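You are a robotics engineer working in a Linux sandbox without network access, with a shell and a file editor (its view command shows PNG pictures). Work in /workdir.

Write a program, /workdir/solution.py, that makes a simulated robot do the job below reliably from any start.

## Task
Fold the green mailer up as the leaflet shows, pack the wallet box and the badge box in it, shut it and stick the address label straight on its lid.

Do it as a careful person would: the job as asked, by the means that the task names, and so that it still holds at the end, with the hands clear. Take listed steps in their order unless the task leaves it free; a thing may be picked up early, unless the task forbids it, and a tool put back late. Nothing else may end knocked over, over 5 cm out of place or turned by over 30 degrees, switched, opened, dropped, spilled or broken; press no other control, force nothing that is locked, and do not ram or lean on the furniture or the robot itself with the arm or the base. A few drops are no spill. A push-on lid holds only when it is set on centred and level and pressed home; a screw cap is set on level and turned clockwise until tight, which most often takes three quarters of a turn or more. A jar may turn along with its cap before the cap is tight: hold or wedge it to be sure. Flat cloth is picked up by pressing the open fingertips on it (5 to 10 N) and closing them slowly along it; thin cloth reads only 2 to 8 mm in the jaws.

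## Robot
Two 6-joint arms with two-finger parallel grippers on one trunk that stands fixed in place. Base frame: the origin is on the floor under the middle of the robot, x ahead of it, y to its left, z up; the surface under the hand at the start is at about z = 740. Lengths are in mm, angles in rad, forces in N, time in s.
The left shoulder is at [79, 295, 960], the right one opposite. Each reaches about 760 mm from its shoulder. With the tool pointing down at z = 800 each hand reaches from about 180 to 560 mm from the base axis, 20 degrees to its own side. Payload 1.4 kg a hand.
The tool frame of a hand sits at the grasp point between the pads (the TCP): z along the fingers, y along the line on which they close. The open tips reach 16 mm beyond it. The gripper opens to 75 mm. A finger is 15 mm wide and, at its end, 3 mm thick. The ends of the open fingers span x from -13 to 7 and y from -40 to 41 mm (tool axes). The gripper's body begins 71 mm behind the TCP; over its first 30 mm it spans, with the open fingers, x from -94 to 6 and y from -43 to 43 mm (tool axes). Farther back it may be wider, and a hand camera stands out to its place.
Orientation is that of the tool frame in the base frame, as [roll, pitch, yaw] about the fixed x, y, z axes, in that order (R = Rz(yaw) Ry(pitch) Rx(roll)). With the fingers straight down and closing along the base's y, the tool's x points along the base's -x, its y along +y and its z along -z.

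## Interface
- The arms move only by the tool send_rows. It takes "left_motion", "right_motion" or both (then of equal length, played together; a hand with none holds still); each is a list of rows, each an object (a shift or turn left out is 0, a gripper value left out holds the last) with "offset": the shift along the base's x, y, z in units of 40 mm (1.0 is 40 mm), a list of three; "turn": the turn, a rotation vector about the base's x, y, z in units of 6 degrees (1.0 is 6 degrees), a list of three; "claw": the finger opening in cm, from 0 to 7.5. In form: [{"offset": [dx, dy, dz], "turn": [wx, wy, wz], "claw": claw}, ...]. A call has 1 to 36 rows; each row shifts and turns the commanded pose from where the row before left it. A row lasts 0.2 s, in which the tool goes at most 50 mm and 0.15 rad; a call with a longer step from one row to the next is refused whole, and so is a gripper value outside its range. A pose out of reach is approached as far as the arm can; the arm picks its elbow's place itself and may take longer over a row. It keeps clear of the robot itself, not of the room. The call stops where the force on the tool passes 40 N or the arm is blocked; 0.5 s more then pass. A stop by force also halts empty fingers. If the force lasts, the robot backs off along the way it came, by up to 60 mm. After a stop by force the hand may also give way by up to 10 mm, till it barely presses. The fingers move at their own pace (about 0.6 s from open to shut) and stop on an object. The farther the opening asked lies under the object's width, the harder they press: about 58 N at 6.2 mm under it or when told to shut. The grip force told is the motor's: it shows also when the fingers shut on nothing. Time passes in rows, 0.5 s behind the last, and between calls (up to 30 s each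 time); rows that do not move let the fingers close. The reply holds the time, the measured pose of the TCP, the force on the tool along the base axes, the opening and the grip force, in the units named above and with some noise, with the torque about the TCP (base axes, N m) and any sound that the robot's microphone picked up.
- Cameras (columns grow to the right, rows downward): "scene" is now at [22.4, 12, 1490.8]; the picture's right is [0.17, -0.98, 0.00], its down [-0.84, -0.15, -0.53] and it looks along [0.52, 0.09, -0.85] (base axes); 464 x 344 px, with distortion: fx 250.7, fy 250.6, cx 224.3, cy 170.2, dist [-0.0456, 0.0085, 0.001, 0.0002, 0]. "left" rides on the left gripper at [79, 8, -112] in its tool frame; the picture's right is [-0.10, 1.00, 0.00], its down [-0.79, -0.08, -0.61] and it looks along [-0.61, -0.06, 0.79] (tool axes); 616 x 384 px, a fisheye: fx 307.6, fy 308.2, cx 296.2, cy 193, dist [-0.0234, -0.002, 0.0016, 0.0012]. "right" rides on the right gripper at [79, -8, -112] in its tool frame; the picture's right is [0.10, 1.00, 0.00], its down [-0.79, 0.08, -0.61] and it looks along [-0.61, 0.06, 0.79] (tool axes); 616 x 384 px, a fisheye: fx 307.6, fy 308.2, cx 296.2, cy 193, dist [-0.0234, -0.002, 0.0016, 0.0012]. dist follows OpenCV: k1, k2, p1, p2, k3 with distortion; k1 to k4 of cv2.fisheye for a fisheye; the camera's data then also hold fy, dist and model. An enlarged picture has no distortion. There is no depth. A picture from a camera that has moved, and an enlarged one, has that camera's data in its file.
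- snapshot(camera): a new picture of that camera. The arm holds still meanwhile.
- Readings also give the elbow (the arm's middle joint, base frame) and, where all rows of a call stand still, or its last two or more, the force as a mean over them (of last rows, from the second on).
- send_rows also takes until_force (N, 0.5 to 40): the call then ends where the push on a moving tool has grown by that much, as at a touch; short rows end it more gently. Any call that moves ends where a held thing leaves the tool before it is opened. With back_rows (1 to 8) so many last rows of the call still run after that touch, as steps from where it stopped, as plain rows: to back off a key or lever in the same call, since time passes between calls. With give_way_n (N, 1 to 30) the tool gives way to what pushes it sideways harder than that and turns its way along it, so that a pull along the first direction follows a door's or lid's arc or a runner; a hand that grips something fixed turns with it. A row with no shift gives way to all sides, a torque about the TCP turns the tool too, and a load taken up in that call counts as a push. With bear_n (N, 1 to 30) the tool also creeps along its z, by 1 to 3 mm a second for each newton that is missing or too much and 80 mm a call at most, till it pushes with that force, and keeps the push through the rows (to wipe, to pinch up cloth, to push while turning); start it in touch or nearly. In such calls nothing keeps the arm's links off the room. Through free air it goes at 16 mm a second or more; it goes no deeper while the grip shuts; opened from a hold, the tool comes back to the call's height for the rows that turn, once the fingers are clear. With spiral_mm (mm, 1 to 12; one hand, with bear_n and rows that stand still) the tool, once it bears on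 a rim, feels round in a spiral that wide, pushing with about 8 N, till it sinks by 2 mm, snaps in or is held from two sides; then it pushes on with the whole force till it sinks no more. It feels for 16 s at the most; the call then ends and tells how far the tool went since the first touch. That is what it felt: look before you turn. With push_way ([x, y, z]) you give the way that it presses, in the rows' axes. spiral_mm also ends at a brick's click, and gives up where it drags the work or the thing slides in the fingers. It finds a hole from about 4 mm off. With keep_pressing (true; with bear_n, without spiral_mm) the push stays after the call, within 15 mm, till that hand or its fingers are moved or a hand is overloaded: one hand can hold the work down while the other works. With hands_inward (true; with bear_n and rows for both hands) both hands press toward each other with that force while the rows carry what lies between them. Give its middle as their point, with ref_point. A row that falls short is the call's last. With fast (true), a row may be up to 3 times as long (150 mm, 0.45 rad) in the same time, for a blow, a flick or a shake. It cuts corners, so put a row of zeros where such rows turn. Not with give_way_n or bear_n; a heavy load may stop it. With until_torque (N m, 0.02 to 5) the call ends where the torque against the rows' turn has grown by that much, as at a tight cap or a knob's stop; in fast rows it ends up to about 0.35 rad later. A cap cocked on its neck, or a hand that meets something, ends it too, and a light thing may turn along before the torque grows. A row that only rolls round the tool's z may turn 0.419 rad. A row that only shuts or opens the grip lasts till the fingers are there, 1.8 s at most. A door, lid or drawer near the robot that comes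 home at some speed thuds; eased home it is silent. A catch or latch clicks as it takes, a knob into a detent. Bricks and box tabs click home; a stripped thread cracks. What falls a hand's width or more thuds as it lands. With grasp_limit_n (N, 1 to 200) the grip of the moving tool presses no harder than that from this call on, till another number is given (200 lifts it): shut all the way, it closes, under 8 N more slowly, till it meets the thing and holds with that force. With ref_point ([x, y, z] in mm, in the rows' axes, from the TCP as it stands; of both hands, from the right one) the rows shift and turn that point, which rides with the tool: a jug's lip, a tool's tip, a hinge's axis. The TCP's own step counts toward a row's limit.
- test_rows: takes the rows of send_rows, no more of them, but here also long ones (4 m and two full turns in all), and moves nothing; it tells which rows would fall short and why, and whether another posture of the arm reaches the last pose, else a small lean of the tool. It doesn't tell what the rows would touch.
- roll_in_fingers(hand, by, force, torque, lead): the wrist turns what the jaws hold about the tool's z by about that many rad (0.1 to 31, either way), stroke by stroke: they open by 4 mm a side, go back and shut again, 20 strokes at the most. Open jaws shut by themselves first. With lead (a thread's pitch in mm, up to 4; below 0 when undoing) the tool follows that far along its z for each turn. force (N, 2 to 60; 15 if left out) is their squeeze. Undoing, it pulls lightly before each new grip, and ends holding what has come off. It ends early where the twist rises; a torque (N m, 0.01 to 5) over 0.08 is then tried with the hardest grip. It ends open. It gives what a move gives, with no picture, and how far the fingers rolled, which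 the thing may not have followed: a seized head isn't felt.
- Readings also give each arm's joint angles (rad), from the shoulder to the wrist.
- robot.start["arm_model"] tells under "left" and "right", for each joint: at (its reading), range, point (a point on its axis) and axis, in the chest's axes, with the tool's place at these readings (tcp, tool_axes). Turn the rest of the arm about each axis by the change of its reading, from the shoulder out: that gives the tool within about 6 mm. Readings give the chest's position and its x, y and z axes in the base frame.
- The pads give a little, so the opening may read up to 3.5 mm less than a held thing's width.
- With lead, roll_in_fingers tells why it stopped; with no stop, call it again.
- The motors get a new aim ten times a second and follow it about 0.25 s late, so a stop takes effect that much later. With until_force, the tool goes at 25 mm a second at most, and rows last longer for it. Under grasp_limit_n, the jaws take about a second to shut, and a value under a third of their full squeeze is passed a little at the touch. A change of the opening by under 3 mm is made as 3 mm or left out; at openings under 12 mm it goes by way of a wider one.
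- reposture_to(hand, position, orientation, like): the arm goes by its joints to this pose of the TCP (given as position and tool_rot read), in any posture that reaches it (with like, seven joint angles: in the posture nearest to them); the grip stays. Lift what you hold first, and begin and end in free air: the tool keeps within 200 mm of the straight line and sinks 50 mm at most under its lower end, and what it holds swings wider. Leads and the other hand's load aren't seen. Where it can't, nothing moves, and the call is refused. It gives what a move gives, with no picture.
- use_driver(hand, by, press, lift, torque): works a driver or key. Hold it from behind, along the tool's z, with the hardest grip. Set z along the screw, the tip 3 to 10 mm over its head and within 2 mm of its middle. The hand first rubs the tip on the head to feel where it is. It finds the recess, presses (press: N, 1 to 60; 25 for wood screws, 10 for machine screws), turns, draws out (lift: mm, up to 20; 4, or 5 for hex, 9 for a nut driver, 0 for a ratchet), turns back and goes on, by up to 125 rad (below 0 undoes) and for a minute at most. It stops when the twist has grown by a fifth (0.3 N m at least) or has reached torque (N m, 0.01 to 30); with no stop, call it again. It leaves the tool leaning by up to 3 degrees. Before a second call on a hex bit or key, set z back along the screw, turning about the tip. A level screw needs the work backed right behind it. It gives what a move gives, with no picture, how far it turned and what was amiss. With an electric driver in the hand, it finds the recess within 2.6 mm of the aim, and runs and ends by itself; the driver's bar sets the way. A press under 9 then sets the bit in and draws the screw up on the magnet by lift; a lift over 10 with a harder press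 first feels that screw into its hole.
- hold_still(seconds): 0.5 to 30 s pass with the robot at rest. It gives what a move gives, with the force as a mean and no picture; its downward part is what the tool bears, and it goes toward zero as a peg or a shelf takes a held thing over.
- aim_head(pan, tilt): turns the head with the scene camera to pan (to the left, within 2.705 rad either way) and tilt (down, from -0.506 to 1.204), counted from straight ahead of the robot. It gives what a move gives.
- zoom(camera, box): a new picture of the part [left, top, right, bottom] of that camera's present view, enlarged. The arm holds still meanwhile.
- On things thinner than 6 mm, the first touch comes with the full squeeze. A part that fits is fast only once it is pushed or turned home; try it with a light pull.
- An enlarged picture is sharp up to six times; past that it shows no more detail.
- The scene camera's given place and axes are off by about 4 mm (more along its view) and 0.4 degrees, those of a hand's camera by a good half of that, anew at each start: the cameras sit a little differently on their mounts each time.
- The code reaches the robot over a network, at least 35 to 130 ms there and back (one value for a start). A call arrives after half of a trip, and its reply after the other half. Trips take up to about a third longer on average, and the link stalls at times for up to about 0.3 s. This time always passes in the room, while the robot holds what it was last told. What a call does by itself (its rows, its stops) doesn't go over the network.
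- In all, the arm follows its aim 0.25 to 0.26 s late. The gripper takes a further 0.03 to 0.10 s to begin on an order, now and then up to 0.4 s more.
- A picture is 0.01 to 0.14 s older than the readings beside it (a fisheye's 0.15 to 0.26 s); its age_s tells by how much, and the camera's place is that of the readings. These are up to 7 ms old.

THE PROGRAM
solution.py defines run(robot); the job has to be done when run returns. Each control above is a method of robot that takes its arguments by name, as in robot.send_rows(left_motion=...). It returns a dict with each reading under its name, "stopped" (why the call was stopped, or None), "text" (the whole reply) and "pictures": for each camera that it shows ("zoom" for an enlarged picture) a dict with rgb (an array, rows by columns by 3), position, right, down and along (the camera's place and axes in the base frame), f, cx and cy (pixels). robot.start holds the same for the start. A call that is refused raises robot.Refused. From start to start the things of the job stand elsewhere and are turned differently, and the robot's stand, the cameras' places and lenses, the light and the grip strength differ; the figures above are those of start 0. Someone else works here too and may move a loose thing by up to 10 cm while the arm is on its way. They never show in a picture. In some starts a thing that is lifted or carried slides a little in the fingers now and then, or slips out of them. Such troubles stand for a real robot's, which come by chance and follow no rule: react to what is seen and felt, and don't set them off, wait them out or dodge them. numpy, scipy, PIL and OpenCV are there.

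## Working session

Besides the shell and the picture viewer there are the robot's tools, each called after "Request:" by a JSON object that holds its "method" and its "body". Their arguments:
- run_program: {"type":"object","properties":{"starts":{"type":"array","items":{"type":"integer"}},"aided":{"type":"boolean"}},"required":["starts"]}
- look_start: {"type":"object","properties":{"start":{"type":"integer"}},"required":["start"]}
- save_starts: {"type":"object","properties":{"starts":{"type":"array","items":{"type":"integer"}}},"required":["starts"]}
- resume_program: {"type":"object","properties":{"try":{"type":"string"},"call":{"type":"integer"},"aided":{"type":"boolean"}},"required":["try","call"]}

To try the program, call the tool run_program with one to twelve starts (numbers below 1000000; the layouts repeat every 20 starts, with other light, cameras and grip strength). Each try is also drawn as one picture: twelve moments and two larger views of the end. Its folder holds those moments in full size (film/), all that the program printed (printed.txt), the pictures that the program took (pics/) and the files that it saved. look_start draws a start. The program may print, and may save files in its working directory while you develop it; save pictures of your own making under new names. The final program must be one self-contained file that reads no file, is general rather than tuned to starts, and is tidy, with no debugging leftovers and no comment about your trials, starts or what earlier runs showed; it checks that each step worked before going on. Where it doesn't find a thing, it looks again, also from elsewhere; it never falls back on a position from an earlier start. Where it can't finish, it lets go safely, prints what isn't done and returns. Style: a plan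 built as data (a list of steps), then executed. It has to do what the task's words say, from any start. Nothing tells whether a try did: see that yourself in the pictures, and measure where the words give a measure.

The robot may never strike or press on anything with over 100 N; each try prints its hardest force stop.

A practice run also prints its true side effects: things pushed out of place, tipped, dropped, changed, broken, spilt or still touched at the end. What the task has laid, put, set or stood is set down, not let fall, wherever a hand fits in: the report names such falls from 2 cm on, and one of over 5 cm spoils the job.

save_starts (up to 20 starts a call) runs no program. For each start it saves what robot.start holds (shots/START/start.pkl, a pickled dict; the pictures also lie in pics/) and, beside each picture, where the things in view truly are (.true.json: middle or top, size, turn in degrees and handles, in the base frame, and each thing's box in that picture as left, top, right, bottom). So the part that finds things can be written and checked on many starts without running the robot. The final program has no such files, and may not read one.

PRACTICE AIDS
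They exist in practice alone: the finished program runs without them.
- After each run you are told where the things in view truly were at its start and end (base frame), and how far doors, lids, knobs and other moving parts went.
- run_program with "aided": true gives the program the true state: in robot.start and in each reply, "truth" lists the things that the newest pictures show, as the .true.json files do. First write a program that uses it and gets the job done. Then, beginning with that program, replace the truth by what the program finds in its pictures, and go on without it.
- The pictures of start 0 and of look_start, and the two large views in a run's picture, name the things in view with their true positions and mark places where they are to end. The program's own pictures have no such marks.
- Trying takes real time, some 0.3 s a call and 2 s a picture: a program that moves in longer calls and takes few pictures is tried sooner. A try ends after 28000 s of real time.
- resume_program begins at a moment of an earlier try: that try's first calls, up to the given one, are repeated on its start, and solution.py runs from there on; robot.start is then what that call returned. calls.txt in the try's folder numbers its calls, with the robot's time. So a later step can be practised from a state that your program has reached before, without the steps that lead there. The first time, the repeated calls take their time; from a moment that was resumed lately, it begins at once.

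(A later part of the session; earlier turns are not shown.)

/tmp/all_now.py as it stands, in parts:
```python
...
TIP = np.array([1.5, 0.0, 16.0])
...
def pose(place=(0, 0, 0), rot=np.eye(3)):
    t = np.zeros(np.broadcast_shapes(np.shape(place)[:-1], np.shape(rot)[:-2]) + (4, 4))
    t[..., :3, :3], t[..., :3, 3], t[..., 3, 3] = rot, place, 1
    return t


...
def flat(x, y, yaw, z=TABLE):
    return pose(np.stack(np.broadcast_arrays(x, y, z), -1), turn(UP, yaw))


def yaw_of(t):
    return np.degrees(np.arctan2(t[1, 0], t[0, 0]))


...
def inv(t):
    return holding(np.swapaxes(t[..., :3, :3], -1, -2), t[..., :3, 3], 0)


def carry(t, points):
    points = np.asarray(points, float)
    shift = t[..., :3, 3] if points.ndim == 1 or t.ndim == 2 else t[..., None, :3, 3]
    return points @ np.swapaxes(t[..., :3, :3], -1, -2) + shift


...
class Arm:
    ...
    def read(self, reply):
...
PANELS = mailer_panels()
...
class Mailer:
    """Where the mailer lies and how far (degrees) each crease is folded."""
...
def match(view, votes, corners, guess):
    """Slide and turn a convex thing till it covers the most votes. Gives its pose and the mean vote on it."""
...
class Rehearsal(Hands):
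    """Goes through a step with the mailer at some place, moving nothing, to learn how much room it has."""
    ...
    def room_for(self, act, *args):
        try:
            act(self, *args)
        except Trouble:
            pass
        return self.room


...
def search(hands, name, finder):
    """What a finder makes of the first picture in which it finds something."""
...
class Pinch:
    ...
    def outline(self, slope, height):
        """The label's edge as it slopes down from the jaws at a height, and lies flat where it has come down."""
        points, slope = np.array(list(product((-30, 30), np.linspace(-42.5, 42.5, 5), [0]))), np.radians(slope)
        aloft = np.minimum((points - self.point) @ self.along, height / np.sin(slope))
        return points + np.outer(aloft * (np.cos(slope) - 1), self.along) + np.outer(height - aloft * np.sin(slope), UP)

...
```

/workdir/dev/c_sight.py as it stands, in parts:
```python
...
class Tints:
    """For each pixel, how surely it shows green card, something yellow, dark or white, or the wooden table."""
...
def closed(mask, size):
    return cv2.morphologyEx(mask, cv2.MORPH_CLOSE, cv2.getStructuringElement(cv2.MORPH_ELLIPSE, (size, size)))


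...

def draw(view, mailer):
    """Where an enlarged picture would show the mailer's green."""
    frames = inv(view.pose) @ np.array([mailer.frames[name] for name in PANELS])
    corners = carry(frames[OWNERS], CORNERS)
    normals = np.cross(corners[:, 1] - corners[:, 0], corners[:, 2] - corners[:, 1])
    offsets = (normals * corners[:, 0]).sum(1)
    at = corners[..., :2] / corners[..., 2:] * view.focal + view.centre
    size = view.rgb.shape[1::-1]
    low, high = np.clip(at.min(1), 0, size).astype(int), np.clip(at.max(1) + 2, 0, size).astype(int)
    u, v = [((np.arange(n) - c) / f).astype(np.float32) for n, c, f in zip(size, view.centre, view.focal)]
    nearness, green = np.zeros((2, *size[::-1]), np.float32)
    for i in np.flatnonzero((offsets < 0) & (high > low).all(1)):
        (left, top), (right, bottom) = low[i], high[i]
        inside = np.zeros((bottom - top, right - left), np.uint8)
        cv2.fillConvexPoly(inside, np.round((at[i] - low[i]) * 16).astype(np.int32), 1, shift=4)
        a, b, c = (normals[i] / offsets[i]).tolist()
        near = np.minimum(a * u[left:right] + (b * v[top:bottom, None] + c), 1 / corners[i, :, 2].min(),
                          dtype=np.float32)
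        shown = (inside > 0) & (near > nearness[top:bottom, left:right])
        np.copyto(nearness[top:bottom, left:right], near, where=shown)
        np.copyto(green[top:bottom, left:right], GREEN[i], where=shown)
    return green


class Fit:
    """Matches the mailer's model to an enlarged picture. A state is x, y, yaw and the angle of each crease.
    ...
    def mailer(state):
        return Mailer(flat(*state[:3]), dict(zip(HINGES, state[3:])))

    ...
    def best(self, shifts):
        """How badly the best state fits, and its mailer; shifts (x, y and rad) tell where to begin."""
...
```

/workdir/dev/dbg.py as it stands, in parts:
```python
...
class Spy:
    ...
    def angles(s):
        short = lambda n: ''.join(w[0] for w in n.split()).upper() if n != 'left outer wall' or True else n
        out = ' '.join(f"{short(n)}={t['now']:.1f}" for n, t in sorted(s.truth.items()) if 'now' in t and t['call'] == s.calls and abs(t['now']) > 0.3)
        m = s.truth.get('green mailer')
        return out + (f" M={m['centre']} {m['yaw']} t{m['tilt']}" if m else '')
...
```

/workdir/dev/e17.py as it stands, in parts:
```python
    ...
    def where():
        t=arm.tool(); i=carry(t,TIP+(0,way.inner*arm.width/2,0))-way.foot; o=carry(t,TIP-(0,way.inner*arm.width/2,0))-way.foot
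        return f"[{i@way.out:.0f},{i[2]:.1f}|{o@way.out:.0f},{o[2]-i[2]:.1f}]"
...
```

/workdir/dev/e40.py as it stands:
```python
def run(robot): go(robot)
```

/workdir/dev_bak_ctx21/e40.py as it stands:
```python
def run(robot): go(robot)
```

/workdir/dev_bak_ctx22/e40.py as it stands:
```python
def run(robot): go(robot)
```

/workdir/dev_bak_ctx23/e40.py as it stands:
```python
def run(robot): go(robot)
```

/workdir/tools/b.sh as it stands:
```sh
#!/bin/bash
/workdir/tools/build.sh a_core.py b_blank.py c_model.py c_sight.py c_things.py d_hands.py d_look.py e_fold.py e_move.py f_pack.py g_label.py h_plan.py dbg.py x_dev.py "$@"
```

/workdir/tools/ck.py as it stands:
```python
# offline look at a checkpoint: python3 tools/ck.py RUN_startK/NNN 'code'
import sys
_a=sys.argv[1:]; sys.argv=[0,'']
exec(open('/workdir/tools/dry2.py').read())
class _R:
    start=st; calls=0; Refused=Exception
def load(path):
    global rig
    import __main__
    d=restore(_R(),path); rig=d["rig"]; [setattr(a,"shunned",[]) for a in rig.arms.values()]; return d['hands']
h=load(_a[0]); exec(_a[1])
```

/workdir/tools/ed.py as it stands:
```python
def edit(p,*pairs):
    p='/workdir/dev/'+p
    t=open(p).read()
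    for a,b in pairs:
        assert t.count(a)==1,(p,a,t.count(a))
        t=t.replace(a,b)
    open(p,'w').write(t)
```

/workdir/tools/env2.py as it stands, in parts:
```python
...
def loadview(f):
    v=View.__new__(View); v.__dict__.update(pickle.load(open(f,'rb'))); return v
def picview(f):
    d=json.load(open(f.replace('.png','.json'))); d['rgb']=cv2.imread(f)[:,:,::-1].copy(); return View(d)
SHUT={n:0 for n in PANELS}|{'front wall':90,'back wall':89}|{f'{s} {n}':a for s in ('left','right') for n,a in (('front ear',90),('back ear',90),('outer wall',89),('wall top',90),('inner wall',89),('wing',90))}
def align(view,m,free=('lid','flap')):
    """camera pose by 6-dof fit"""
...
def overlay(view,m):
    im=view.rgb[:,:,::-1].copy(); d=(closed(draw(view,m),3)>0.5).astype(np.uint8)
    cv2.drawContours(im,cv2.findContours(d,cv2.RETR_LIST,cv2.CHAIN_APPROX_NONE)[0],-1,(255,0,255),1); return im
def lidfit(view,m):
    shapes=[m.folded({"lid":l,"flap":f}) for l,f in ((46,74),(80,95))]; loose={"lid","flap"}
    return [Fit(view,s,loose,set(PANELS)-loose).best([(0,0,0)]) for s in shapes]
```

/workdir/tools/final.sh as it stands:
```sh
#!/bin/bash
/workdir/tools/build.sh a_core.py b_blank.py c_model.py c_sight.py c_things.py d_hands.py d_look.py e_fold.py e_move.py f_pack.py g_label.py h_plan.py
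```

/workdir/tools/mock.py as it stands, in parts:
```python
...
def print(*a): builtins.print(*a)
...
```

```bash
cd /workdir; tools/b.sh e40.py; ls runs/*_start821/*.pkl runs/111_start501/*.pkl | tr '\n' ' ' | sed 's/runs\///g' | cut -c1-900; echo; grep -n "close the left" runs/12[12]_start821/log.txt; cat > /tmp/c1.py <<'E'
base=h.mailer
class Rec(Rehearsal):
    def need(s,room,what):
        import builtins; L=sys._getframe(1).f_locals
        ex=''
        if 'stand the walls' in what: ex=(L['best'],L['scores'].round(2),L['forces'].round())
        if 'close the' in what:
            r=inv(s.mailer.place)[:3,:3]@L['way'].rot; ex=('z',r[:,2].round(2),'x',r[:,0].round(2),'foot',carry(inv(s.mailer.place),L['way'].foot).round(),round(L['hardest'],1),carry(inv(s.mailer.place),carry(L['hold'].tool,TIP)).round())
        builtins.print('   ',what,round(float(room),2),*ex); Rehearsal.need(s,room,what)
import builtins
builtins.print({k:(v.frame[:2,3].round(),round(yaw_of(v.frame))) for k,v in h.things.items()})
for p in ((355,-48,-98),(424,71,-85),(410,10,-90),(379,-26,-96)):
    builtins.print(p); Rec(h,flat(*p)).room_for(close_side,'left')
E
n=$(grep -m1 "close the left" runs/122_start821/log.txt | cut -d' ' -f2); python3 tools/ck.py 122_start821/$n "$(cat /tmp/c1.py)"
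```

```text
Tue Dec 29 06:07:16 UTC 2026
111_start501/042.pkl 111_start501/055.pkl 111_start501/068.pkl 111_start501/092.pkl 111_start501/113.pkl 111_start501/132.pkl 111_start501/143.pkl 111_start501/168.pkl 111_start501/178.pkl 111_start501/188.pkl 111_start501/226.pkl 111_start501/236.pkl 111_start501/258.pkl 111_start501/278.pkl 111_start501/296.pkl 111_start501/304.pkl 111_start501/327.pkl 111_start501/346.pkl 111_start501/381.pkl 111_start501/397.pkl 111_start501/411.pkl 111_start501/433.pkl 111_start501/451.pkl 111_start501/473.pkl 111_start501/491.pkl 111_start501/524.pkl 111_start501/534.pkl 111_start501/562.pkl 111_start501/588x.pkl 121_start821/042.pkl 121_start821/051.pkl 121_start821/064.pkl 121_start821/077.pkl 121_start821/110.pkl 121_start821/130.pkl 121_start821/141.pkl 121_start821/166.pkl 121_start821/176.pkl 121_start821/186.pkl 121_start821/226.pkl 121_start821/236.pkl 121_start821/261.pkl 121_start821/280.

runs/121_start821/log.txt:256:== 325 close the left side t0 cpu179
runs/121_start821/log.txt:257:  need close the left side 0.66
runs/121_start821/log.txt:281:PRINT Trying to close the left side: a move was stopped in row 10 (left hand): the force on the tool passed its limit at 40 N (the readings are from after the stop); the commanded pose is now the measured one.
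runs/121_start821/log.txt:292:== 375 close the left side t0 cpu205
runs/121_start821/log.txt:293:  need close the left side 0.45
runs/121_start821/log.txt:299:PRINT Trying to close the left side: a move was stopped in row 8 (right hand): the force on the tool passed its limit at 40 N (the readings are from after the stop); the commanded pose is now the measured one.
runs/121_start821/log.txt:303:== 390 close the left side t0 cpu281
runs/121_start821/log.txt:320:  need close the left side 0.51
runs/122_start821/log.txt:244:== 311 close the left side t0 cpu177
runs/122_start821/log.txt:245:  need close the left side 0.7
runs/122_start821/log.txt:270:PRINT STOPPED 1 tries to close the left side have failed
{'leaflet': (array([688., -18.]), -87), 'feeder': (array([ 485., -234.]), -61), 'label': (array([ 450., -253.]), -61), 'wallet box': (array([410., 392.]), 125), 'badge box': (array([498., 462.]), 96)}
(355, -48, -98)
    close the left side 0.6 z [-0.   0.5 -0.9] x [ 0.  -0.9 -0.5] foot [-83.  -0.   0.] 19.2 [40.  0.  7.]Traceback (most recent call last):
  File "/workdir/tools/ck.py", line 11, in <module>
    h=load(_a[0]); exec(_a[1])
                   ~~~~^^^^^^^
  File "<string>", line 13, in <module>
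  File "<string>", line 1311, in room_for
  File "<string>", line 1907, in close_side
  File "<string>", line 1950, in roll_wall
  File "<string>", line 1941, in brace
  File "<string>", line 1797, in bear_on_ears
  File "<string>", line 6, in need
KeyError: "local variable ''forces'' is not defined"
```

```bash
cd /workdir; sed -i "s/,L\['forces'\].round())/)/" /tmp/c1.py; python3 tools/ck.py 122_start821/311 "$(cat /tmp/c1.py)" 2>&1 | cut -c1-200; cat > /tmp/c2.py <<'E'
import builtins,glob,re
class Rec(Rehearsal):
    def need(s,room,what):
        L=sys._getframe(1).f_locals
        if 'stand the walls' in what: s.out.append(('brace',int(L['best']),round(float(room),1)))
        if 'close the' in what:
            r=inv(s.mailer.place)[:3,:3]@L['way'].rot; s.out.append(('lean',round(np.degrees(np.arcsin(r[1,2]))),'face',round(r[1,0]),'st',round(carry(inv(s.mailer.place),L['way'].foot)[1]),'hard',round(L['hardest']),round(float(room),1)))
        Rehearsal.need(s,room,what)
for r in ('113','120'):
  for f in sorted(glob.glob(f'/workdir/runs/{r}_start*/log.txt')):
    t=open(f).read(); m=re.search(r'== (\d+) close the left.*\n(?:  need.*\n)*(  DRAG)?',t)
    if not m: continue
    seg=t[m.start():]; seg=seg[:seg.index('\n==')] if '\n==' in seg else seg
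    h=load(f.split('/')[-2]+'/'+m[1]); P=h.mailer.place
    if m[2]:
        q=re.findall(r'SEEN.*?\[ *(-?\d+)\. +(-?\d+)\. *\] (-?\d+)',seg)[-2]; P=flat(*map(float,q))
    R=Rec(h,P); R.out=[]; R.room_for(close_side,'left')
    go=re.findall(r'\d+ go l (\S+) (m\S+)',seg)
    builtins.print(f.split('_start')[1][:3],P[:2,3].round(),round(yaw_of(P)),*[' '.join(map(str,o)) for o in R.out[:2]],'|',go[1],len(go))
E
python3 tools/ck.py 122_start821/311 "$(cat /tmp/c2.py)" 2>&1 | cut -c1-200
```

```text
{'leaflet': (array([688., -18.]), -87), 'feeder': (array([ 485., -234.]), -61), 'label': (array([ 450., -253.]), -61), 'wallet box': (array([410., 392.]), 125), 'badge box': (array([498., 462.]), 96)}
(355, -48, -98)
    close the left side 0.6 z [-0.   0.5 -0.9] x [ 0.  -0.9 -0.5] foot [-83.  -0.   0.] 19.2 [40.  0.  7.]
    stand the walls up 0.56 1 [ 0.4  0.6 -0.4 -0.8  0.3 -0.3]
(424, 71, -85)
    close the left side 0.67 z [-0.   0.5 -0.9] x [ 0.  -0.9 -0.5] foot [-83. -10.   0.] 21.6 [25.  0.  7.]
    stand the walls up 0.65 1 [ 0.6  0.7  0.  -0.8  0.4 -0.3]
(410, 10, -90)
    close the left side 0.61 z [ 0.   0.5 -0.9] x [ 0.  -0.9 -0.5] foot [-83. -10.   0.] 19.8 [25.  0.  7.]
    stand the walls up 0.54 4 [-1.4 -0.5  0.1 -0.8  0.5 -0.3]
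(379, -26, -96)
    close the left side 0.73 z [-0.   0.5 -0.9] x [ 0.  -0.9 -0.5] foot [-83. -10.   0.] 19.8 [40.  0.  7.]
    stand the walls up 0.24 4 [-0.5 -0.4 -0.3 -0.8  0.2 -0.3]
700 [464.  51.] -80 lean 30 face -1 st 0 hard 18 0.6 brace 0 1.5 | ('-75,-2,29', 'm2,2,4') 5
701 [352. -49.] -99 lean 30 face -1 st 0 hard 19 0.5 brace 0 0.7 | ('-75,-6,31', 'm2,6,2') 5
702 [426.  10.] -90 lean 30 face -1 st -10 hard 20 0.5 brace 0 0.9 | ('-78,-15,25', 'm5,5,7') 5
703 [410.  10.] -89 lean 30 face -1 st 0 hard 20 0.7 brace 0 1.0 | ('-73,-1,33', 'm0,1,0') 6
704 [413.  16.] -87 lean 30 face -1 st 0 hard 19 0.5 brace 0 1.2 | ('-75,-5,25', 'm2,5,7') 5
705 [415.  11.] -92 lean 30 face -1 st -10 hard 20 0.6 brace 0 0.7 | ('-73,-14,31', 'm0,4,2') 4
709 [431. 105.] -78 lean 30 face -1 st -10 hard 21 0.7 brace 0 1.1 | ('-78,-16,25', 'm5,6,8') 4
710 [407.   4.] -92 lean 30 face -1 st -10 hard 20 0.5 brace 0 0.7 | ('-75,-14,28', 'm2,4,4') 4
711 [406.   3.] -92 lean 30 face -1 st -10 hard 20 0.5 brace 0 0.7 | ('-75,-14,27', 'm2,4,6') 4
712 [411.  20.] -90 lean 30 face -1 st -10 hard 20 0.8 brace 0 0.7 | ('-74,-14,30', 'm1,4,3') 5
715 [378. -31.] -97 lean 30 face -1 st -10 hard 20 0.6 brace 0 0.7 | ('-76,-9,39', 'm3,-1,-6') 6
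719 [407.  31.] -87 lean 30 face -1 st -10 hard 20 0.6 brace 0 0.9 | ('-77,-13,30', 'm4,3,3') 5
800 [439.  56.] -79 lean 30 face -1 st 0 hard 19 0.4 brace 0 1.4 | ('-75,-1,31', 'm3,1,2') 4
802 [410.   4.] -92 lean 30 face -1 st -10 hard 20 0.7 brace 0 0.7 | ('-76,-12,25', 'm4,2,8') 4
805 [416.  12.] -91 lean 30 face -1 st -10 hard 20 0.6 brace 0 0.7 | ('-72,-13,30', 'm-1,3,3') 4
806 [416.  21.] -91 lean 30 face -1 st -10 hard 21 0.6 brace 1 0.6 | ('-76,-15,28', 'm4,5,5') 5
808 [398.   4.] -92 lean 30 face -1 st -10 hard 20 0.6 brace 0 0.6 | ('-76,-12,29', 'm3,2,3') 4
813 [404.  12.] -92 lean 30 face -1 st -10 hard 21 0.7 brace 1 0.5 | ('-77,-15,26', 'm4,5,7') 4
815 [410.   4.] -92 lean 30 face -1 st -10 hard 20 0.7 brace 0 0.6 | ('-78,-11,25', 'm5,1,7') 5
816 [435.  20.] -88 lean 30 face -1 st -10 hard 20 0.8 brace 0 1.0 | ('-74,-11,27', 'm1,1,6') 4
817 [411.  13.] -90 lean 30 face -1 st -10 hard 20 0.6 brace 0 0.8 | ('-77,-13,38', 'm5,3,-5') 6
818 [413.   9.] -90 lean 30 face -1 st -10 hard 20 0.6 brace 0 0.8 | ('-76,-14,29', 'm3,4,4') 5
819 [407.  33.] -87 lean 30 face -1 st 0 hard 20 0.7 brace 0 0.8 | ('-77,0,29', 'm5,0,4') 5
```

```bash
cd /workdir; python3 - <<'E'
import re,glob,collections
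out=collections.defaultdict(list)
for r in ('110','111','112','113','120','121','122'):
  for f in sorted(glob.glob(f'/workdir/runs/{r}_start*/log.txt')):
    for l in open(f):
        if l.startswith('=='): cur=l.split()[2]+l.split()[4]
        m=re.match(r'\d+ bear_ r (\S+) m(\S+) (f\S+) (w\d+)',l)
        if m: out[cur].append(int(m[2].split(',')[2]))
for k,v in out.items(): print(k,sorted(v))
E
grep -hE "^[0-9]+ press [lr]" runs/120_start*/log.txt runs/113_start*/log.txt | head -3;  for r in runs/120_start80[0268] runs/120_start81[356]; do awk '/^== .*press the lid/{p=1;next} /^== /{p=0} p' $r/log.txt | grep -vE 'need|SEEN|LID' | cut -c1-100 | tr '\n' '|'; echo; done
python3 - <<'E'
import cv2,numpy as np
ims=[]
for s in ('908/pics/606','908/pics/611','908/pics/621','908/pics/632'):
    im=cv2.imread(f'/workdir/runs/123_start{s}_zoom.png'); im=cv2.rotate(im,cv2.ROTATE_180); im=im[150:480,140:470].copy()
    cv2.putText(im,s,(5,20),0,0.6,(255,0,255),2); ims.append(cv2.resize(im,(320,320)))
cv2.imwrite('/tmp/o.png',np.hstack(ims))
E
```

```text
tipback [-4, -4, -4, -3, -3, -2, -2, -2, -2, -2, -2, -2, -2, -2, -2, -2, -2, -1, -1, -1, -1, -1, -1, -1, -1, 0, 0, 0, 0, 0, 0, 0, 0, 0, 0, 0, 0, 0, 0, 1, 1, 1, 1, 1, 1, 1, 1, 1, 1, 1, 1, 1, 1, 1, 1, 2, 2, 2, 2, 2, 2, 2, 2, 2, 2, 2, 2, 2, 3, 3, 3, 3, 3, 3, 3, 3, 3, 4, 4, 4, 4, 5, 8]
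tipfront [-4, -4, -3, -3, -3, -2, -2, -1, -1, 0, 0, 0, 1, 1, 1, 1, 1, 1, 2, 2, 2, 2, 2, 2, 2, 2, 3, 3, 3, 3, 3, 3, 3, 3, 3, 3, 4, 4, 4, 4, 4, 4, 4, 4, 4, 4, 4, 4, 4, 4, 4, 4, 4, 4, 4, 4, 4, 4, 5, 5, 5, 5, 5, 5, 5, 5, 6, 6, 6, 6, 6, 6, 7, 7, 7, 8, 8, 8, 15, 16, 17, 17, 30, 36]
closeleft [-3, -2, -2, -1, -1, -1, -1, 0, 0, 1, 1, 2, 2, 2, 2, 2, 3, 3, 3, 3, 3, 3, 3, 3, 3, 4, 4, 4, 4, 4, 4, 4, 5, 5, 5, 5, 5, 5, 5, 5, 5, 5, 5, 5, 5, 5, 5, 5, 5, 6, 6, 6, 6, 6, 6, 6, 6, 6, 6, 6, 6, 6, 6, 6, 6, 6, 6, 6, 6, 7, 7, 7, 7, 7, 7, 7, 7, 7, 7, 7, 7, 7, 7, 7, 8, 8, 8, 8, 8, 8, 8, 8, 8, 8, 8, 9, 9, 9, 9, 9, 9, 9, 9, 27, 46, 46, 49]
575 press l 0,-24,59 m0,3,4 f0,0,-20 w0 LIW=85 LWT=93
577 press l 1,-22,104 m-1,1,0 f0,0,1 w0 
570 press l 2,-26,55 m-2,4,8 f1,0,-19 w0 L=91 M=[344,-48,741]-80 TF=88
575 press l 0,-24,59 m0,3,4 f0,0,-20 w0 LIW=85 LWT=93|577 press l 1,-22,104 m-1,1,0 f0,0,1 w0 |
569 trave l 5,-25,103 m-5,6,-5 f0,0,-1 w0 LIW=85|570 press l 2,-26,55 m-2,4,8 f1,0,-19 w0 L=91 M=[344,-48,741]-80 TF=88|572 press l 2,-27,100 m-2,5,4 f0,1,3 w0 LFE=89|
535 press l 1,-26,54 m-1,5,10 f0,0,-19 w0 RFE=89 RIW=84 RWT=94|537 press l 0,-25,98 m0,3,5 f0,0,2 w0 |
524 press l -1,-25,59 m1,3,5 f0,-1,-21 w0 LFE=89 LIW=85 LWT=93|526 press l 2,-24,102 m-2,3,2 f0,0,1 w0 RFE=89|
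606 press l 0,-27,54 m0,6,10 f0,-1,-19 w0 LFE=89 LIW=84 LWT=94|608 press l 3,-25,100 m-3,4,4 f0,0,2 w0 RFE=89|
475 press l -2,-22,54 m2,1,10 f1,0,-17 w0 L=91 RFE=89 RIW=84 RLW=91|477 press l -1,-23,102 m1,2,2 f0,0,1 w0 |
542 press l 1,-24,55 m-1,3,8 f0,0,-18 w0 L=91 RFE=89 RIW=84 RWT=94 TF=88|544 press l 2,-24,102 m-2,2,2 f0,0,1 w0 ROW=89|[ WARN:0@0.047] global loadsave.cpp:275 findDecoder imread_('/workdir/runs/123_start908/pics/632_zoom.png'): can't open/read file: check file path/integrity
Traceback (most recent call last):
  File "<stdin>", line 4, in <module>
TypeError: 'NoneType' object is not subscriptable
```

View /tmp/o.png

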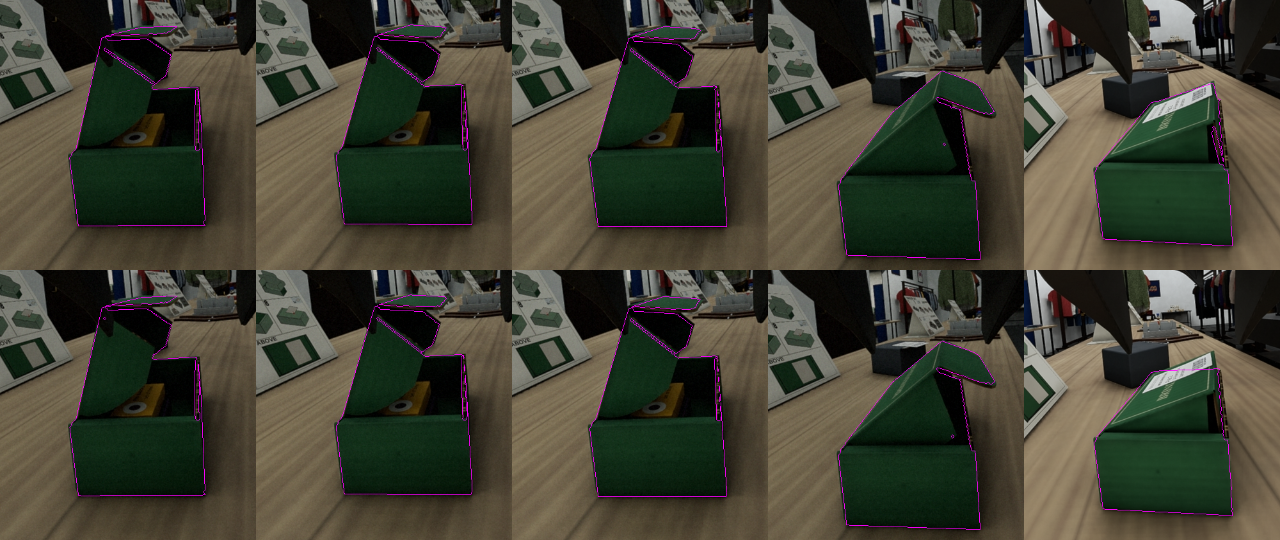

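```bash
cd /workdir; ls runs/123_start908/pics/*.png | xargs -n1 basename | tail -22 | tr '\n' ' '; python3 - <<'E'
import cv2,numpy as np,glob
fs=[f for f in sorted(glob.glob('/workdir/runs/123_start908/pics/*_zoom.png')) if cv2.imread(f).shape[0]>500][-5:]
ims=[]
for f in fs:
    im=cv2.imread(f); im=cv2.rotate(im,cv2.ROTATE_180); im=im[150:480,140:470].copy()
    cv2.putText(im,f[-12:],(5,20),0,0.6,(255,0,255),2); ims.append(cv2.resize(im,(256,256)))
cv2.imwrite('/tmp/o2.png',np.hstack(ims))
E
```

```text
603_zoom.png 605_left.png 606_zoom.png 610_right.png 611_zoom.png 618_zoom.png 620_left.png 621_zoom.png 624_zoom.png 631_left.png 636_zoom.png 640_zoom.png 645_zoom.png 653_zoom.png 654_zoom.png 668_zoom.png 669_scene.png 670_zoom.png 690_zoom.png 691_zoom.png 693_left.png 694_zoom.png 
```

View /tmp/o2.png

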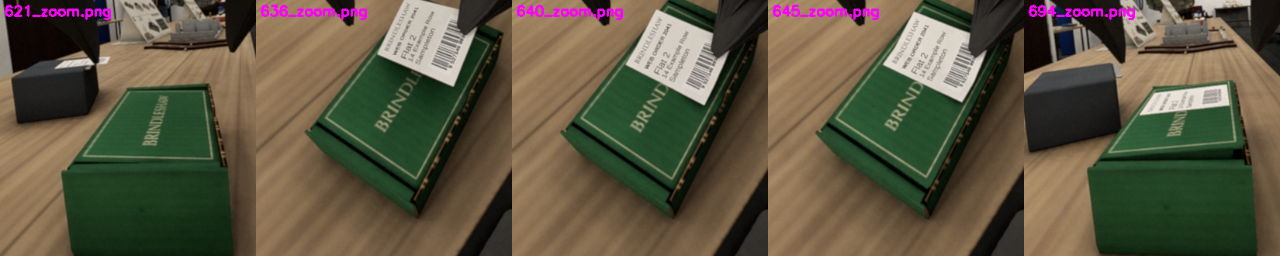

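```bash
cd /workdir; cp -r dev dev_bak_ctx24a; cat > /tmp/ed1.py <<'E'
import sys; sys.path.insert(0,'/workdir/tools')
from ed import edit
edit('c_sight.py',('''def draw(view, mailer):''','''def paint_over_label(view):
    """Make what is white within the outline of the green card green too, as a label there is part of that outline."""
    tints = Tints(view)
    card = (tints.green > 0.5).astype(np.uint8)
    outlines = cv2.findContours(closed(card, 3), cv2.RETR_EXTERNAL, cv2.CHAIN_APPROX_SIMPLE)[0]
    if outlines:
        inside = cv2.fillConvexPoly(0 * card, cv2.convexHull(max(outlines, key=cv2.contourArea)), 1)
        label = inside * cv2.dilate(closed(tints.white, 15), np.ones((5, 5))) > 0.3
        view.rgb = np.where(label[..., None], np.median(view.rgb[card > 0], 0), view.rgb).astype(np.uint8)


def draw(view, mailer):'''))
E
python3 /tmp/ed1.py; cat > /tmp/t5.py <<'E'
exec(open('/workdir/tools/env2.py').read())
import multiprocessing as mp
jobs=[]
for r in ('112','113','120'):
    for d in sorted(glob.glob(f'/workdir/runs/{r}_start*')):
        t=open(d+'/log.txt').read()
        if 'smooth the label' in t and 'DONE' in t: jobs.append(sorted(glob.glob(d+'/*LID.view'))[-1])
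jobs=jobs[::2]+['/tmp/al_909_786.view','908']
def job(f):
    if f=='908':
        v=picview('/workdir/runs/123_start908/pics/694_zoom.png'); m=Mailer(flat(420,7.5,-93),SHUT|{'lid':83,'flap':92}); align(v,m,())
    else: v=loadview(f); m=Mailer(*v.mailer)
    out=[]
    for paint in (0,1):
        if paint: paint_over_label(v)
        r=lidfit(v,m); out.append([(round(float(c),3),round(k.angles['lid']),round(k.angles['flap'])) for c,k in r])
    return f[-22:],out,cv2.resize(cv2.rotate(overlay(v,min(r,key=lambda t:t[0])[1]),cv2.ROTATE_180)[130:500,120:490],(210,210))
ims=[]
with mp.Pool(2) as P:
    for f,o,im in P.imap(job,jobs): print(f,*o); ims.append(im)
while len(ims)%6: ims.append(0*ims[0])
cv2.imwrite('/tmp/o2.png',np.vstack([np.hstack(ims[i:i+6]) for i in range(0,len(ims),6)]))
E
cd /tmp; time OMP_NUM_THREADS=1 python3 /tmp/t5.py
```

```text
2_start602/687LID.view [(0.009, 95, 78), (0.008, 98, 95)] [(0.003, 99, 73), (0.003, 93, 95)]
2_start606/613LID.view [(0.015, 108, 75), (0.015, 108, 95)] [(0.013, 102, 75), (0.014, 90, 95)]
2_start608/637LID.view [(0.025, 92, 84), (0.023, 93, 95)] [(0.021, 93, 81), (0.021, 93, 95)]
3_start700/659LID.view [(0.018, 99, 75), (0.019, 93, 95)] [(0.017, 92, 90), (0.017, 90, 95)]
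3_start702/715LID.view [(0.007, 99, 74), (0.008, 102, 95)] [(0.004, 102, 74), (0.004, 102, 95)]
3_start709/717LID.view [(0.029, 96, 78), (0.029, 98, 95)] [(0.027, 96, 77), (0.026, 96, 95)]
3_start711/615LID.view [(0.026, 96, 78), (0.026, 90, 95)] [(0.024, 93, 81), (0.024, 90, 95)]
0_start800/654LID.view [(0.014, 108, 75), (0.014, 105, 95)] [(0.013, 96, 78), (0.013, 105, 95)]
0_start805/697LID.view [(0.013, 96, 78), (0.013, 93, 95)] [(0.01, 96, 78), (0.011, 93, 95)]
0_start808/594LID.view [(0.011, 96, 80), (0.011, 90, 95)] [(0.009, 98, 75), (0.008, 99, 95)]
0_start815/533LID.view [(0.016, 93, 81), (0.016, 93, 95)] [(0.014, 98, 75), (0.014, 90, 95)]
0_start818/615LID.view [(0.029, 93, 81), (0.029, 93, 95)] [(0.019, 93, 91), (0.018, 97, 95)]
/tmp/al_909_786.view [(0.009, 99, 74), (0.009, 76, 99)] [(0.016, 101, 72), (0.007, 74, 100)]
908 [(0.004, 99, 72), (0.004, 85, 87)] [(0.006, 99, 72), (0.003, 86, 86)]
real	2m0.405s
user	3m52.068s
sys	0m1.018s
```

View /tmp/o2.png

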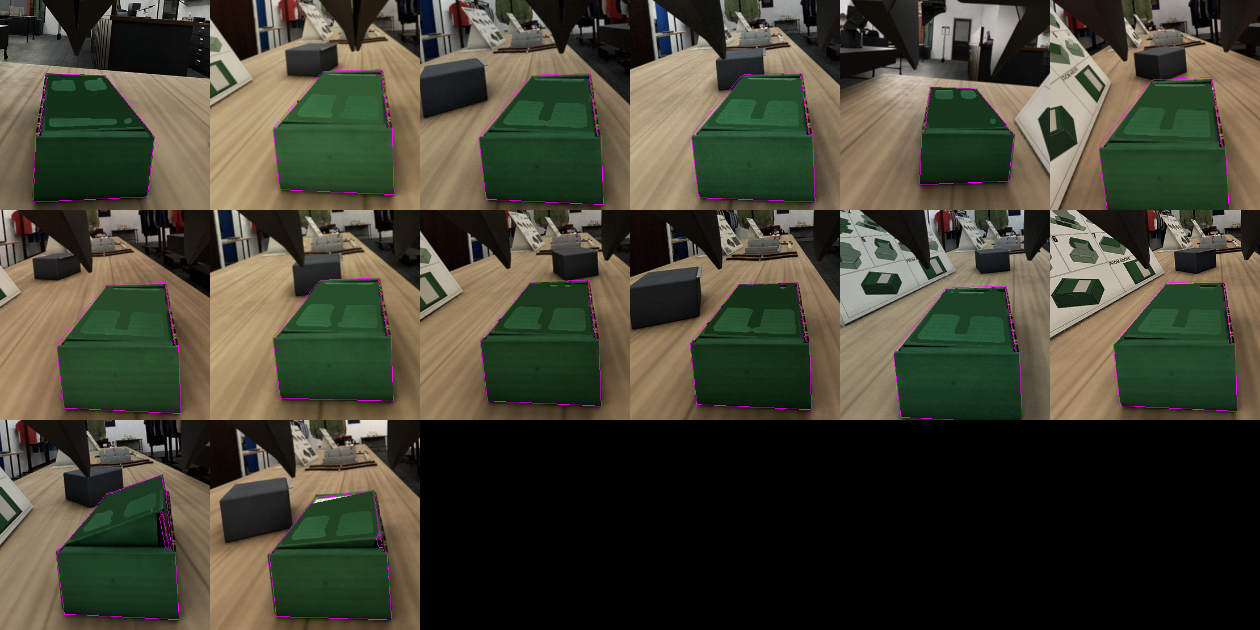

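```bash
cd /workdir; for d in runs/120_* runs/113_start705 runs/112_start605 runs/111_start505; do awk '/^== .*bend the lid/{p=1;printf "\n%s ",FILENAME;next} /^== /{p=0} p&&/^(SEEN|LID|PRINT)/' $d/log.txt | sed -E 's/runs\/|\/log.txt|_start//g; s/\[[^]]*\]//g; s/Trying to bend the lid down://' | tr '\n' ' ' | cut -c1-330; echo; done | grep -v '^ *$'; cat > /tmp/t6.py <<'E'
exec(open('/workdir/tools/env2.py').read())
for n in (664,666,669):
    v=picview(f'/workdir/runs/123_start909/pics/{n}_zoom.png')
    g=Tints(v).green>0.5; ys,xs=np.nonzero(g); c=v.pose[:3,3]; d=v.pose[:3,:3]@np.r_[(np.array([np.median(xs),np.median(ys)])-v.centre)/v.focal,1]; p=c+d*(810-c[2])/d[2]
    m=Mailer(flat(p[0],p[1],-80),SHUT|{'lid':36,'flap':75})
    mis,k=Fit(v,m,('lid',),set(PANELS)-{'lid'}).best([(0,0,y) for y in (-.3,0,.3)])
    print(n,mis,k.place[:2,3],yaw_of(k.place),k.angles['lid']); cv2.imwrite(f'/tmp/q{n}.png',overlay(v,k))
cv2.imwrite('/tmp/o2.png',np.hstack([cv2.imread(f'/tmp/q{n}.png') for n in (664,666,669)]))
E
cd /tmp; python3 /tmp/t6.py
```

```text
 120800 SEEN L=36? LW=90(94) RW=90?  -75  -76.0 fit 56,52,52,62 LID   -75  -76.0 fit 18,18 
 120802 SEEN L=37(32)  -80  -80.0 fit 40,36,40,37 LID   -80  -80.0 fit 12,12 
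 120805 SEEN L=29?  -91  -91.0 fit 33,28 LID   -91  -91.0 fit 14,13 
 120806 SEEN L=33?  -92  -92.0 fit 20,16 LID   -92  -92.0 fit 17,16 
 120808 SEEN L=36? F=60?  -90  -90.0 fit 67,57,54,54 LID F=65  -90  -90.0 fit 14,14 
 120813 SEEN L=35? F=-18(79) RW=84(94)  -80  -80.0 fit 39,28 LID F=76(79) RW=84(94)  -80  -80.0 fit 7,8 
 120815 SEEN L=39(32) F=60(78)  -85  -84.0 fit 56,51,49,46 LID L=36(32) F=76  -85  -84.0 fit 9,9 
 120816 PRINT  a wing stands on its side wall. SEEN L=23(19)  -82  -81.0 fit 28,28 LID   -82  -81.0 fit 29,29  120816 SEEN L=36(32) F=-6(75) LW=84(93)  -82  -82.0 fit 37,27 LID F=75  -82  -82.0 fit 20,20 
 120818 SEEN L=35(31)  -89  -89.0 fit 33,31,65,63,66,65,64,62,18,17 LID   -89  -89.0 fit 19,19 
 120819 SEEN L=30 F=1(67) RW=86(97)  -86  -86.0 fit 42,29 LID L=33(29) F=66 RW=86(97)  -86  -86.0 fit 10,9 
 113705 PRINT  a wing stands on its side wall. SEEN L=20(16)  -84  -84.0 fit 26,25 LID   -84  -84.0 fit 25,25  113705 SEEN L=69(45) LW=90(95) RW=90?  -84  -84.0 fit 25,43 LID L=49(45)  -84  -84.0 fit 22,22 
 112605 PRINT  a wing stands on its side wall. SEEN L=22(18)  -82  -82.0 fit 17,16 LID   -82  -82.0 fit 14,16,14  112605 SEEN L=63(50)  -82  -83.0 fit 24,31 LID L=55(50) F=58(69)  -82  -83.0 fit 24,18,27 
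 111505 PRINT  a wing stands on its side wall. SEEN L=23(19)  -82  -82.0 fit 21,20 LID   -82  -82.0 fit 26,28  111505 SEEN L=69(50)  -82  -82.0 fit 28,37 LID L=51  -82  -82.0 fit 30,41,26,36 
664 0.06398339 [368.13202601  30.84529704] -75.90536619383056 36.0
666 0.054669365 [368.43892113  30.90235366] -76.19069968370786 36.0
669 0.05745994 [367.37345899  32.00405915] -75.97725855063948 36.0
```

View /tmp/o2.png

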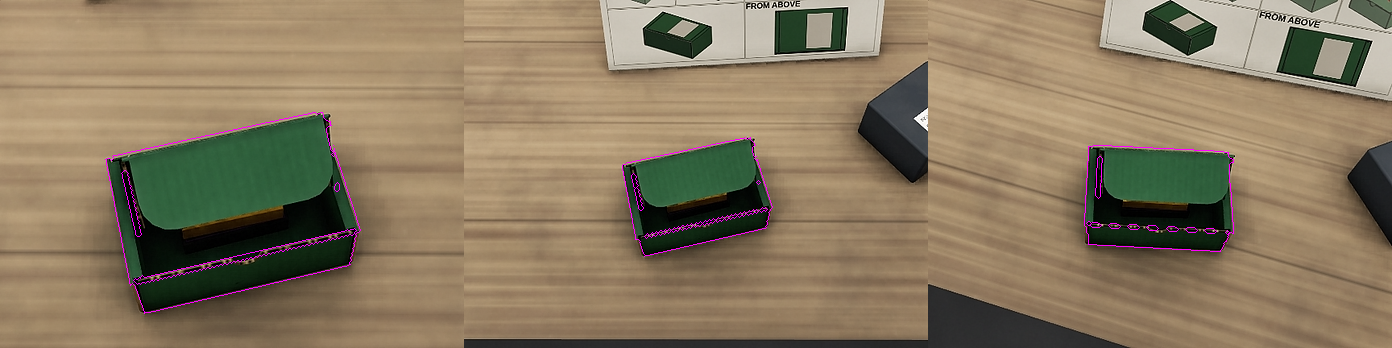

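```bash
cd /workdir; ls -d runs/11[4-9]_*; for d in runs/11[4-9]_*; do echo "## $d"; grep -E "^(==|LID|PRINT)|refol" $d/log.txt | sed -E 's/\[[^]]*\]//g; s/ t0 cpu[0-9]+//' | cut -c1-110 | head -12; done; grep -n "def follow" -A26 dev/a_core.py
```

```text
runs/114_start705
runs/115_start705
runs/116_start705
runs/117_start705
runs/118_start705
runs/119_start705
## runs/114_start705
== 537 fold the flap t1918 cpu1
== 554 press the lid home
LID L=55 F=49  -80  -81.0 fit 20,20
== 566 fold the flap again t2044 cpu30
571 refol r 1,-39,107 m3,-4,-4 f0,0,-1 w75 
572 refol r 1,-35,104 m3,-2,0 f1,0,1 w69 L=59 TF=64
573 refol r -1,-33,102 m4,2,3 f2,-1,2 w60 L=64 TF=65
574 refol r -4,-27,106 m7,4,2 f2,-1,2 w51 L=69
575 refol r -4,-15,114 m7,-1,-3 f0,0,0 w45 L=67
577 refol r 3,-44,146 m0,1,8 f3,-1,3 w75 BW=90 L=53
LID L=55 F=64  -80  -81.0 fit 19,19
== 585 tuck the flap in t2124 cpu42
## runs/115_start705
== 537 tuck the flap in t1918 cpu0
LID L=83(78) F=95(99)  -84  -84.0 fit 23,18
== 568 press the lid home t2008 cpu13
LID F=95(88)  -84  -84.0 fit 18,18
PRINT STOPPED STOP
## runs/116_start705
== 537 tuck the flap in t1918 cpu0
LID L=90  -84  -84.0 fit 15,16
== 566 press the lid home t2007 cpu14
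LID F=95(88)  -84  -84.0 fit 18,17
== 576 lay the label on the lid t2055 cpu27
PRINT Trying to lay the label on the lid: the label isn't between the fingers.
== 597 lay the label on the lid
PRINT Trying to lay the label on the lid: the label isn't between the fingers.
== 616 lay the label on the lid
== 651 smooth the label down
LID   -103  -104.0 fit 20,20
PRINT DONE
## runs/117_start705
== 537 press the lid home t1918 cpu0
LID L=55 F=48  -84  -84.0 fit 22,22
== 547 fold the flap again t1968 cpu14
575 refol r 27,-10,177 m-3,-1,10 f1,0,2 w75 BW=90 L=19 TF=62
LID F=60  -84  -84.0 fit 24,26
== 585 tuck the flap in t2068 cpu28
LID L=90  -84  -84.0 fit 16,16
== 618 press the lid home t2163 cpu41
LID F=95(88)  -84  -84.0 fit 20,20
PRINT STOPPED STOP
## runs/118_start705
== 537 tuck the flap in t1918 cpu0
LID L=90  -84  -84.0 fit 18,18
== 569 press the lid home t2010 cpu14
LID F=95(88)  -84  -84.0 fit 19,19
== 579 lay the label on the lid t2055 cpu24
== 624 smooth the label down
LID   -82  -82.0 fit 19,19
PRINT DONE
## runs/119_start705
== 537 tuck the flap in t1918 cpu0
LID L=90  -84  -84.0 fit 16,17
== 569 press the lid home t2009 cpu14
LID F=95(88)  -84  -84.0 fit 21,20
== 579 lay the label on the lid t2056 cpu26
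== 613 smooth the label down
LID   -84  -85.0 fit 19,19
PRINT DONE
430:    def follow(self, paths, step=9.0, every_way=False, most=4, **options):
431-        """Push through marks against a load, up to most N harder or softer than they say as a hand trails or leads."""
432-        more = {side: np.zeros(3) for side in paths}
433-        for marks in zip(*paths.values()):
434-            ways = [np.asarray(mark.force) / (np.linalg.norm(mark.force) + 1e-9) for mark in marks]
435-            heeded = [np.eye(3) if every_way else np.outer(way, way) for way in ways]
436-            for _ in range(most):
437-                self.move({side: [mark._replace(force=mark.force + heed @ more[side])]
438-                           for side, mark, heed in zip(paths, marks, heeded)}, step, **options)
439-                trails = [heed @ self.arms[side].miss() for side, heed in zip(paths, heeded)]
440-                for side, heed, trail in zip(paths, heeded, trails):
441-                    more[side] = heed @ more[side] + 0.13 * trail
442-                    more[side] /= max(1, np.linalg.norm(more[side]) / most)
443-                if max(np.linalg.norm(trail) if every_way else trail @ way for trail, way in zip(trails, ways)) < 4:
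444-                    break
445-
446-    def anchor(self, side):
447-        """In free air: a stop leaves the commanded pose unknown, so name one."""
448-        arm = self.arms[side]
449-        try:
450-            reply = self.robot.reposture_to(
451-                hand=side, position=arm.reading[:3, 3].tolist(), like=arm.posture,
452-                orientation=Rotation.from_matrix(arm.reading[:3, :3]).as_euler("xyz").tolist())
453-        except self.robot.Refused:
454-            return
455-        arm.command, arm.adrift = arm.reading, False
456-        self.note(reply)
```

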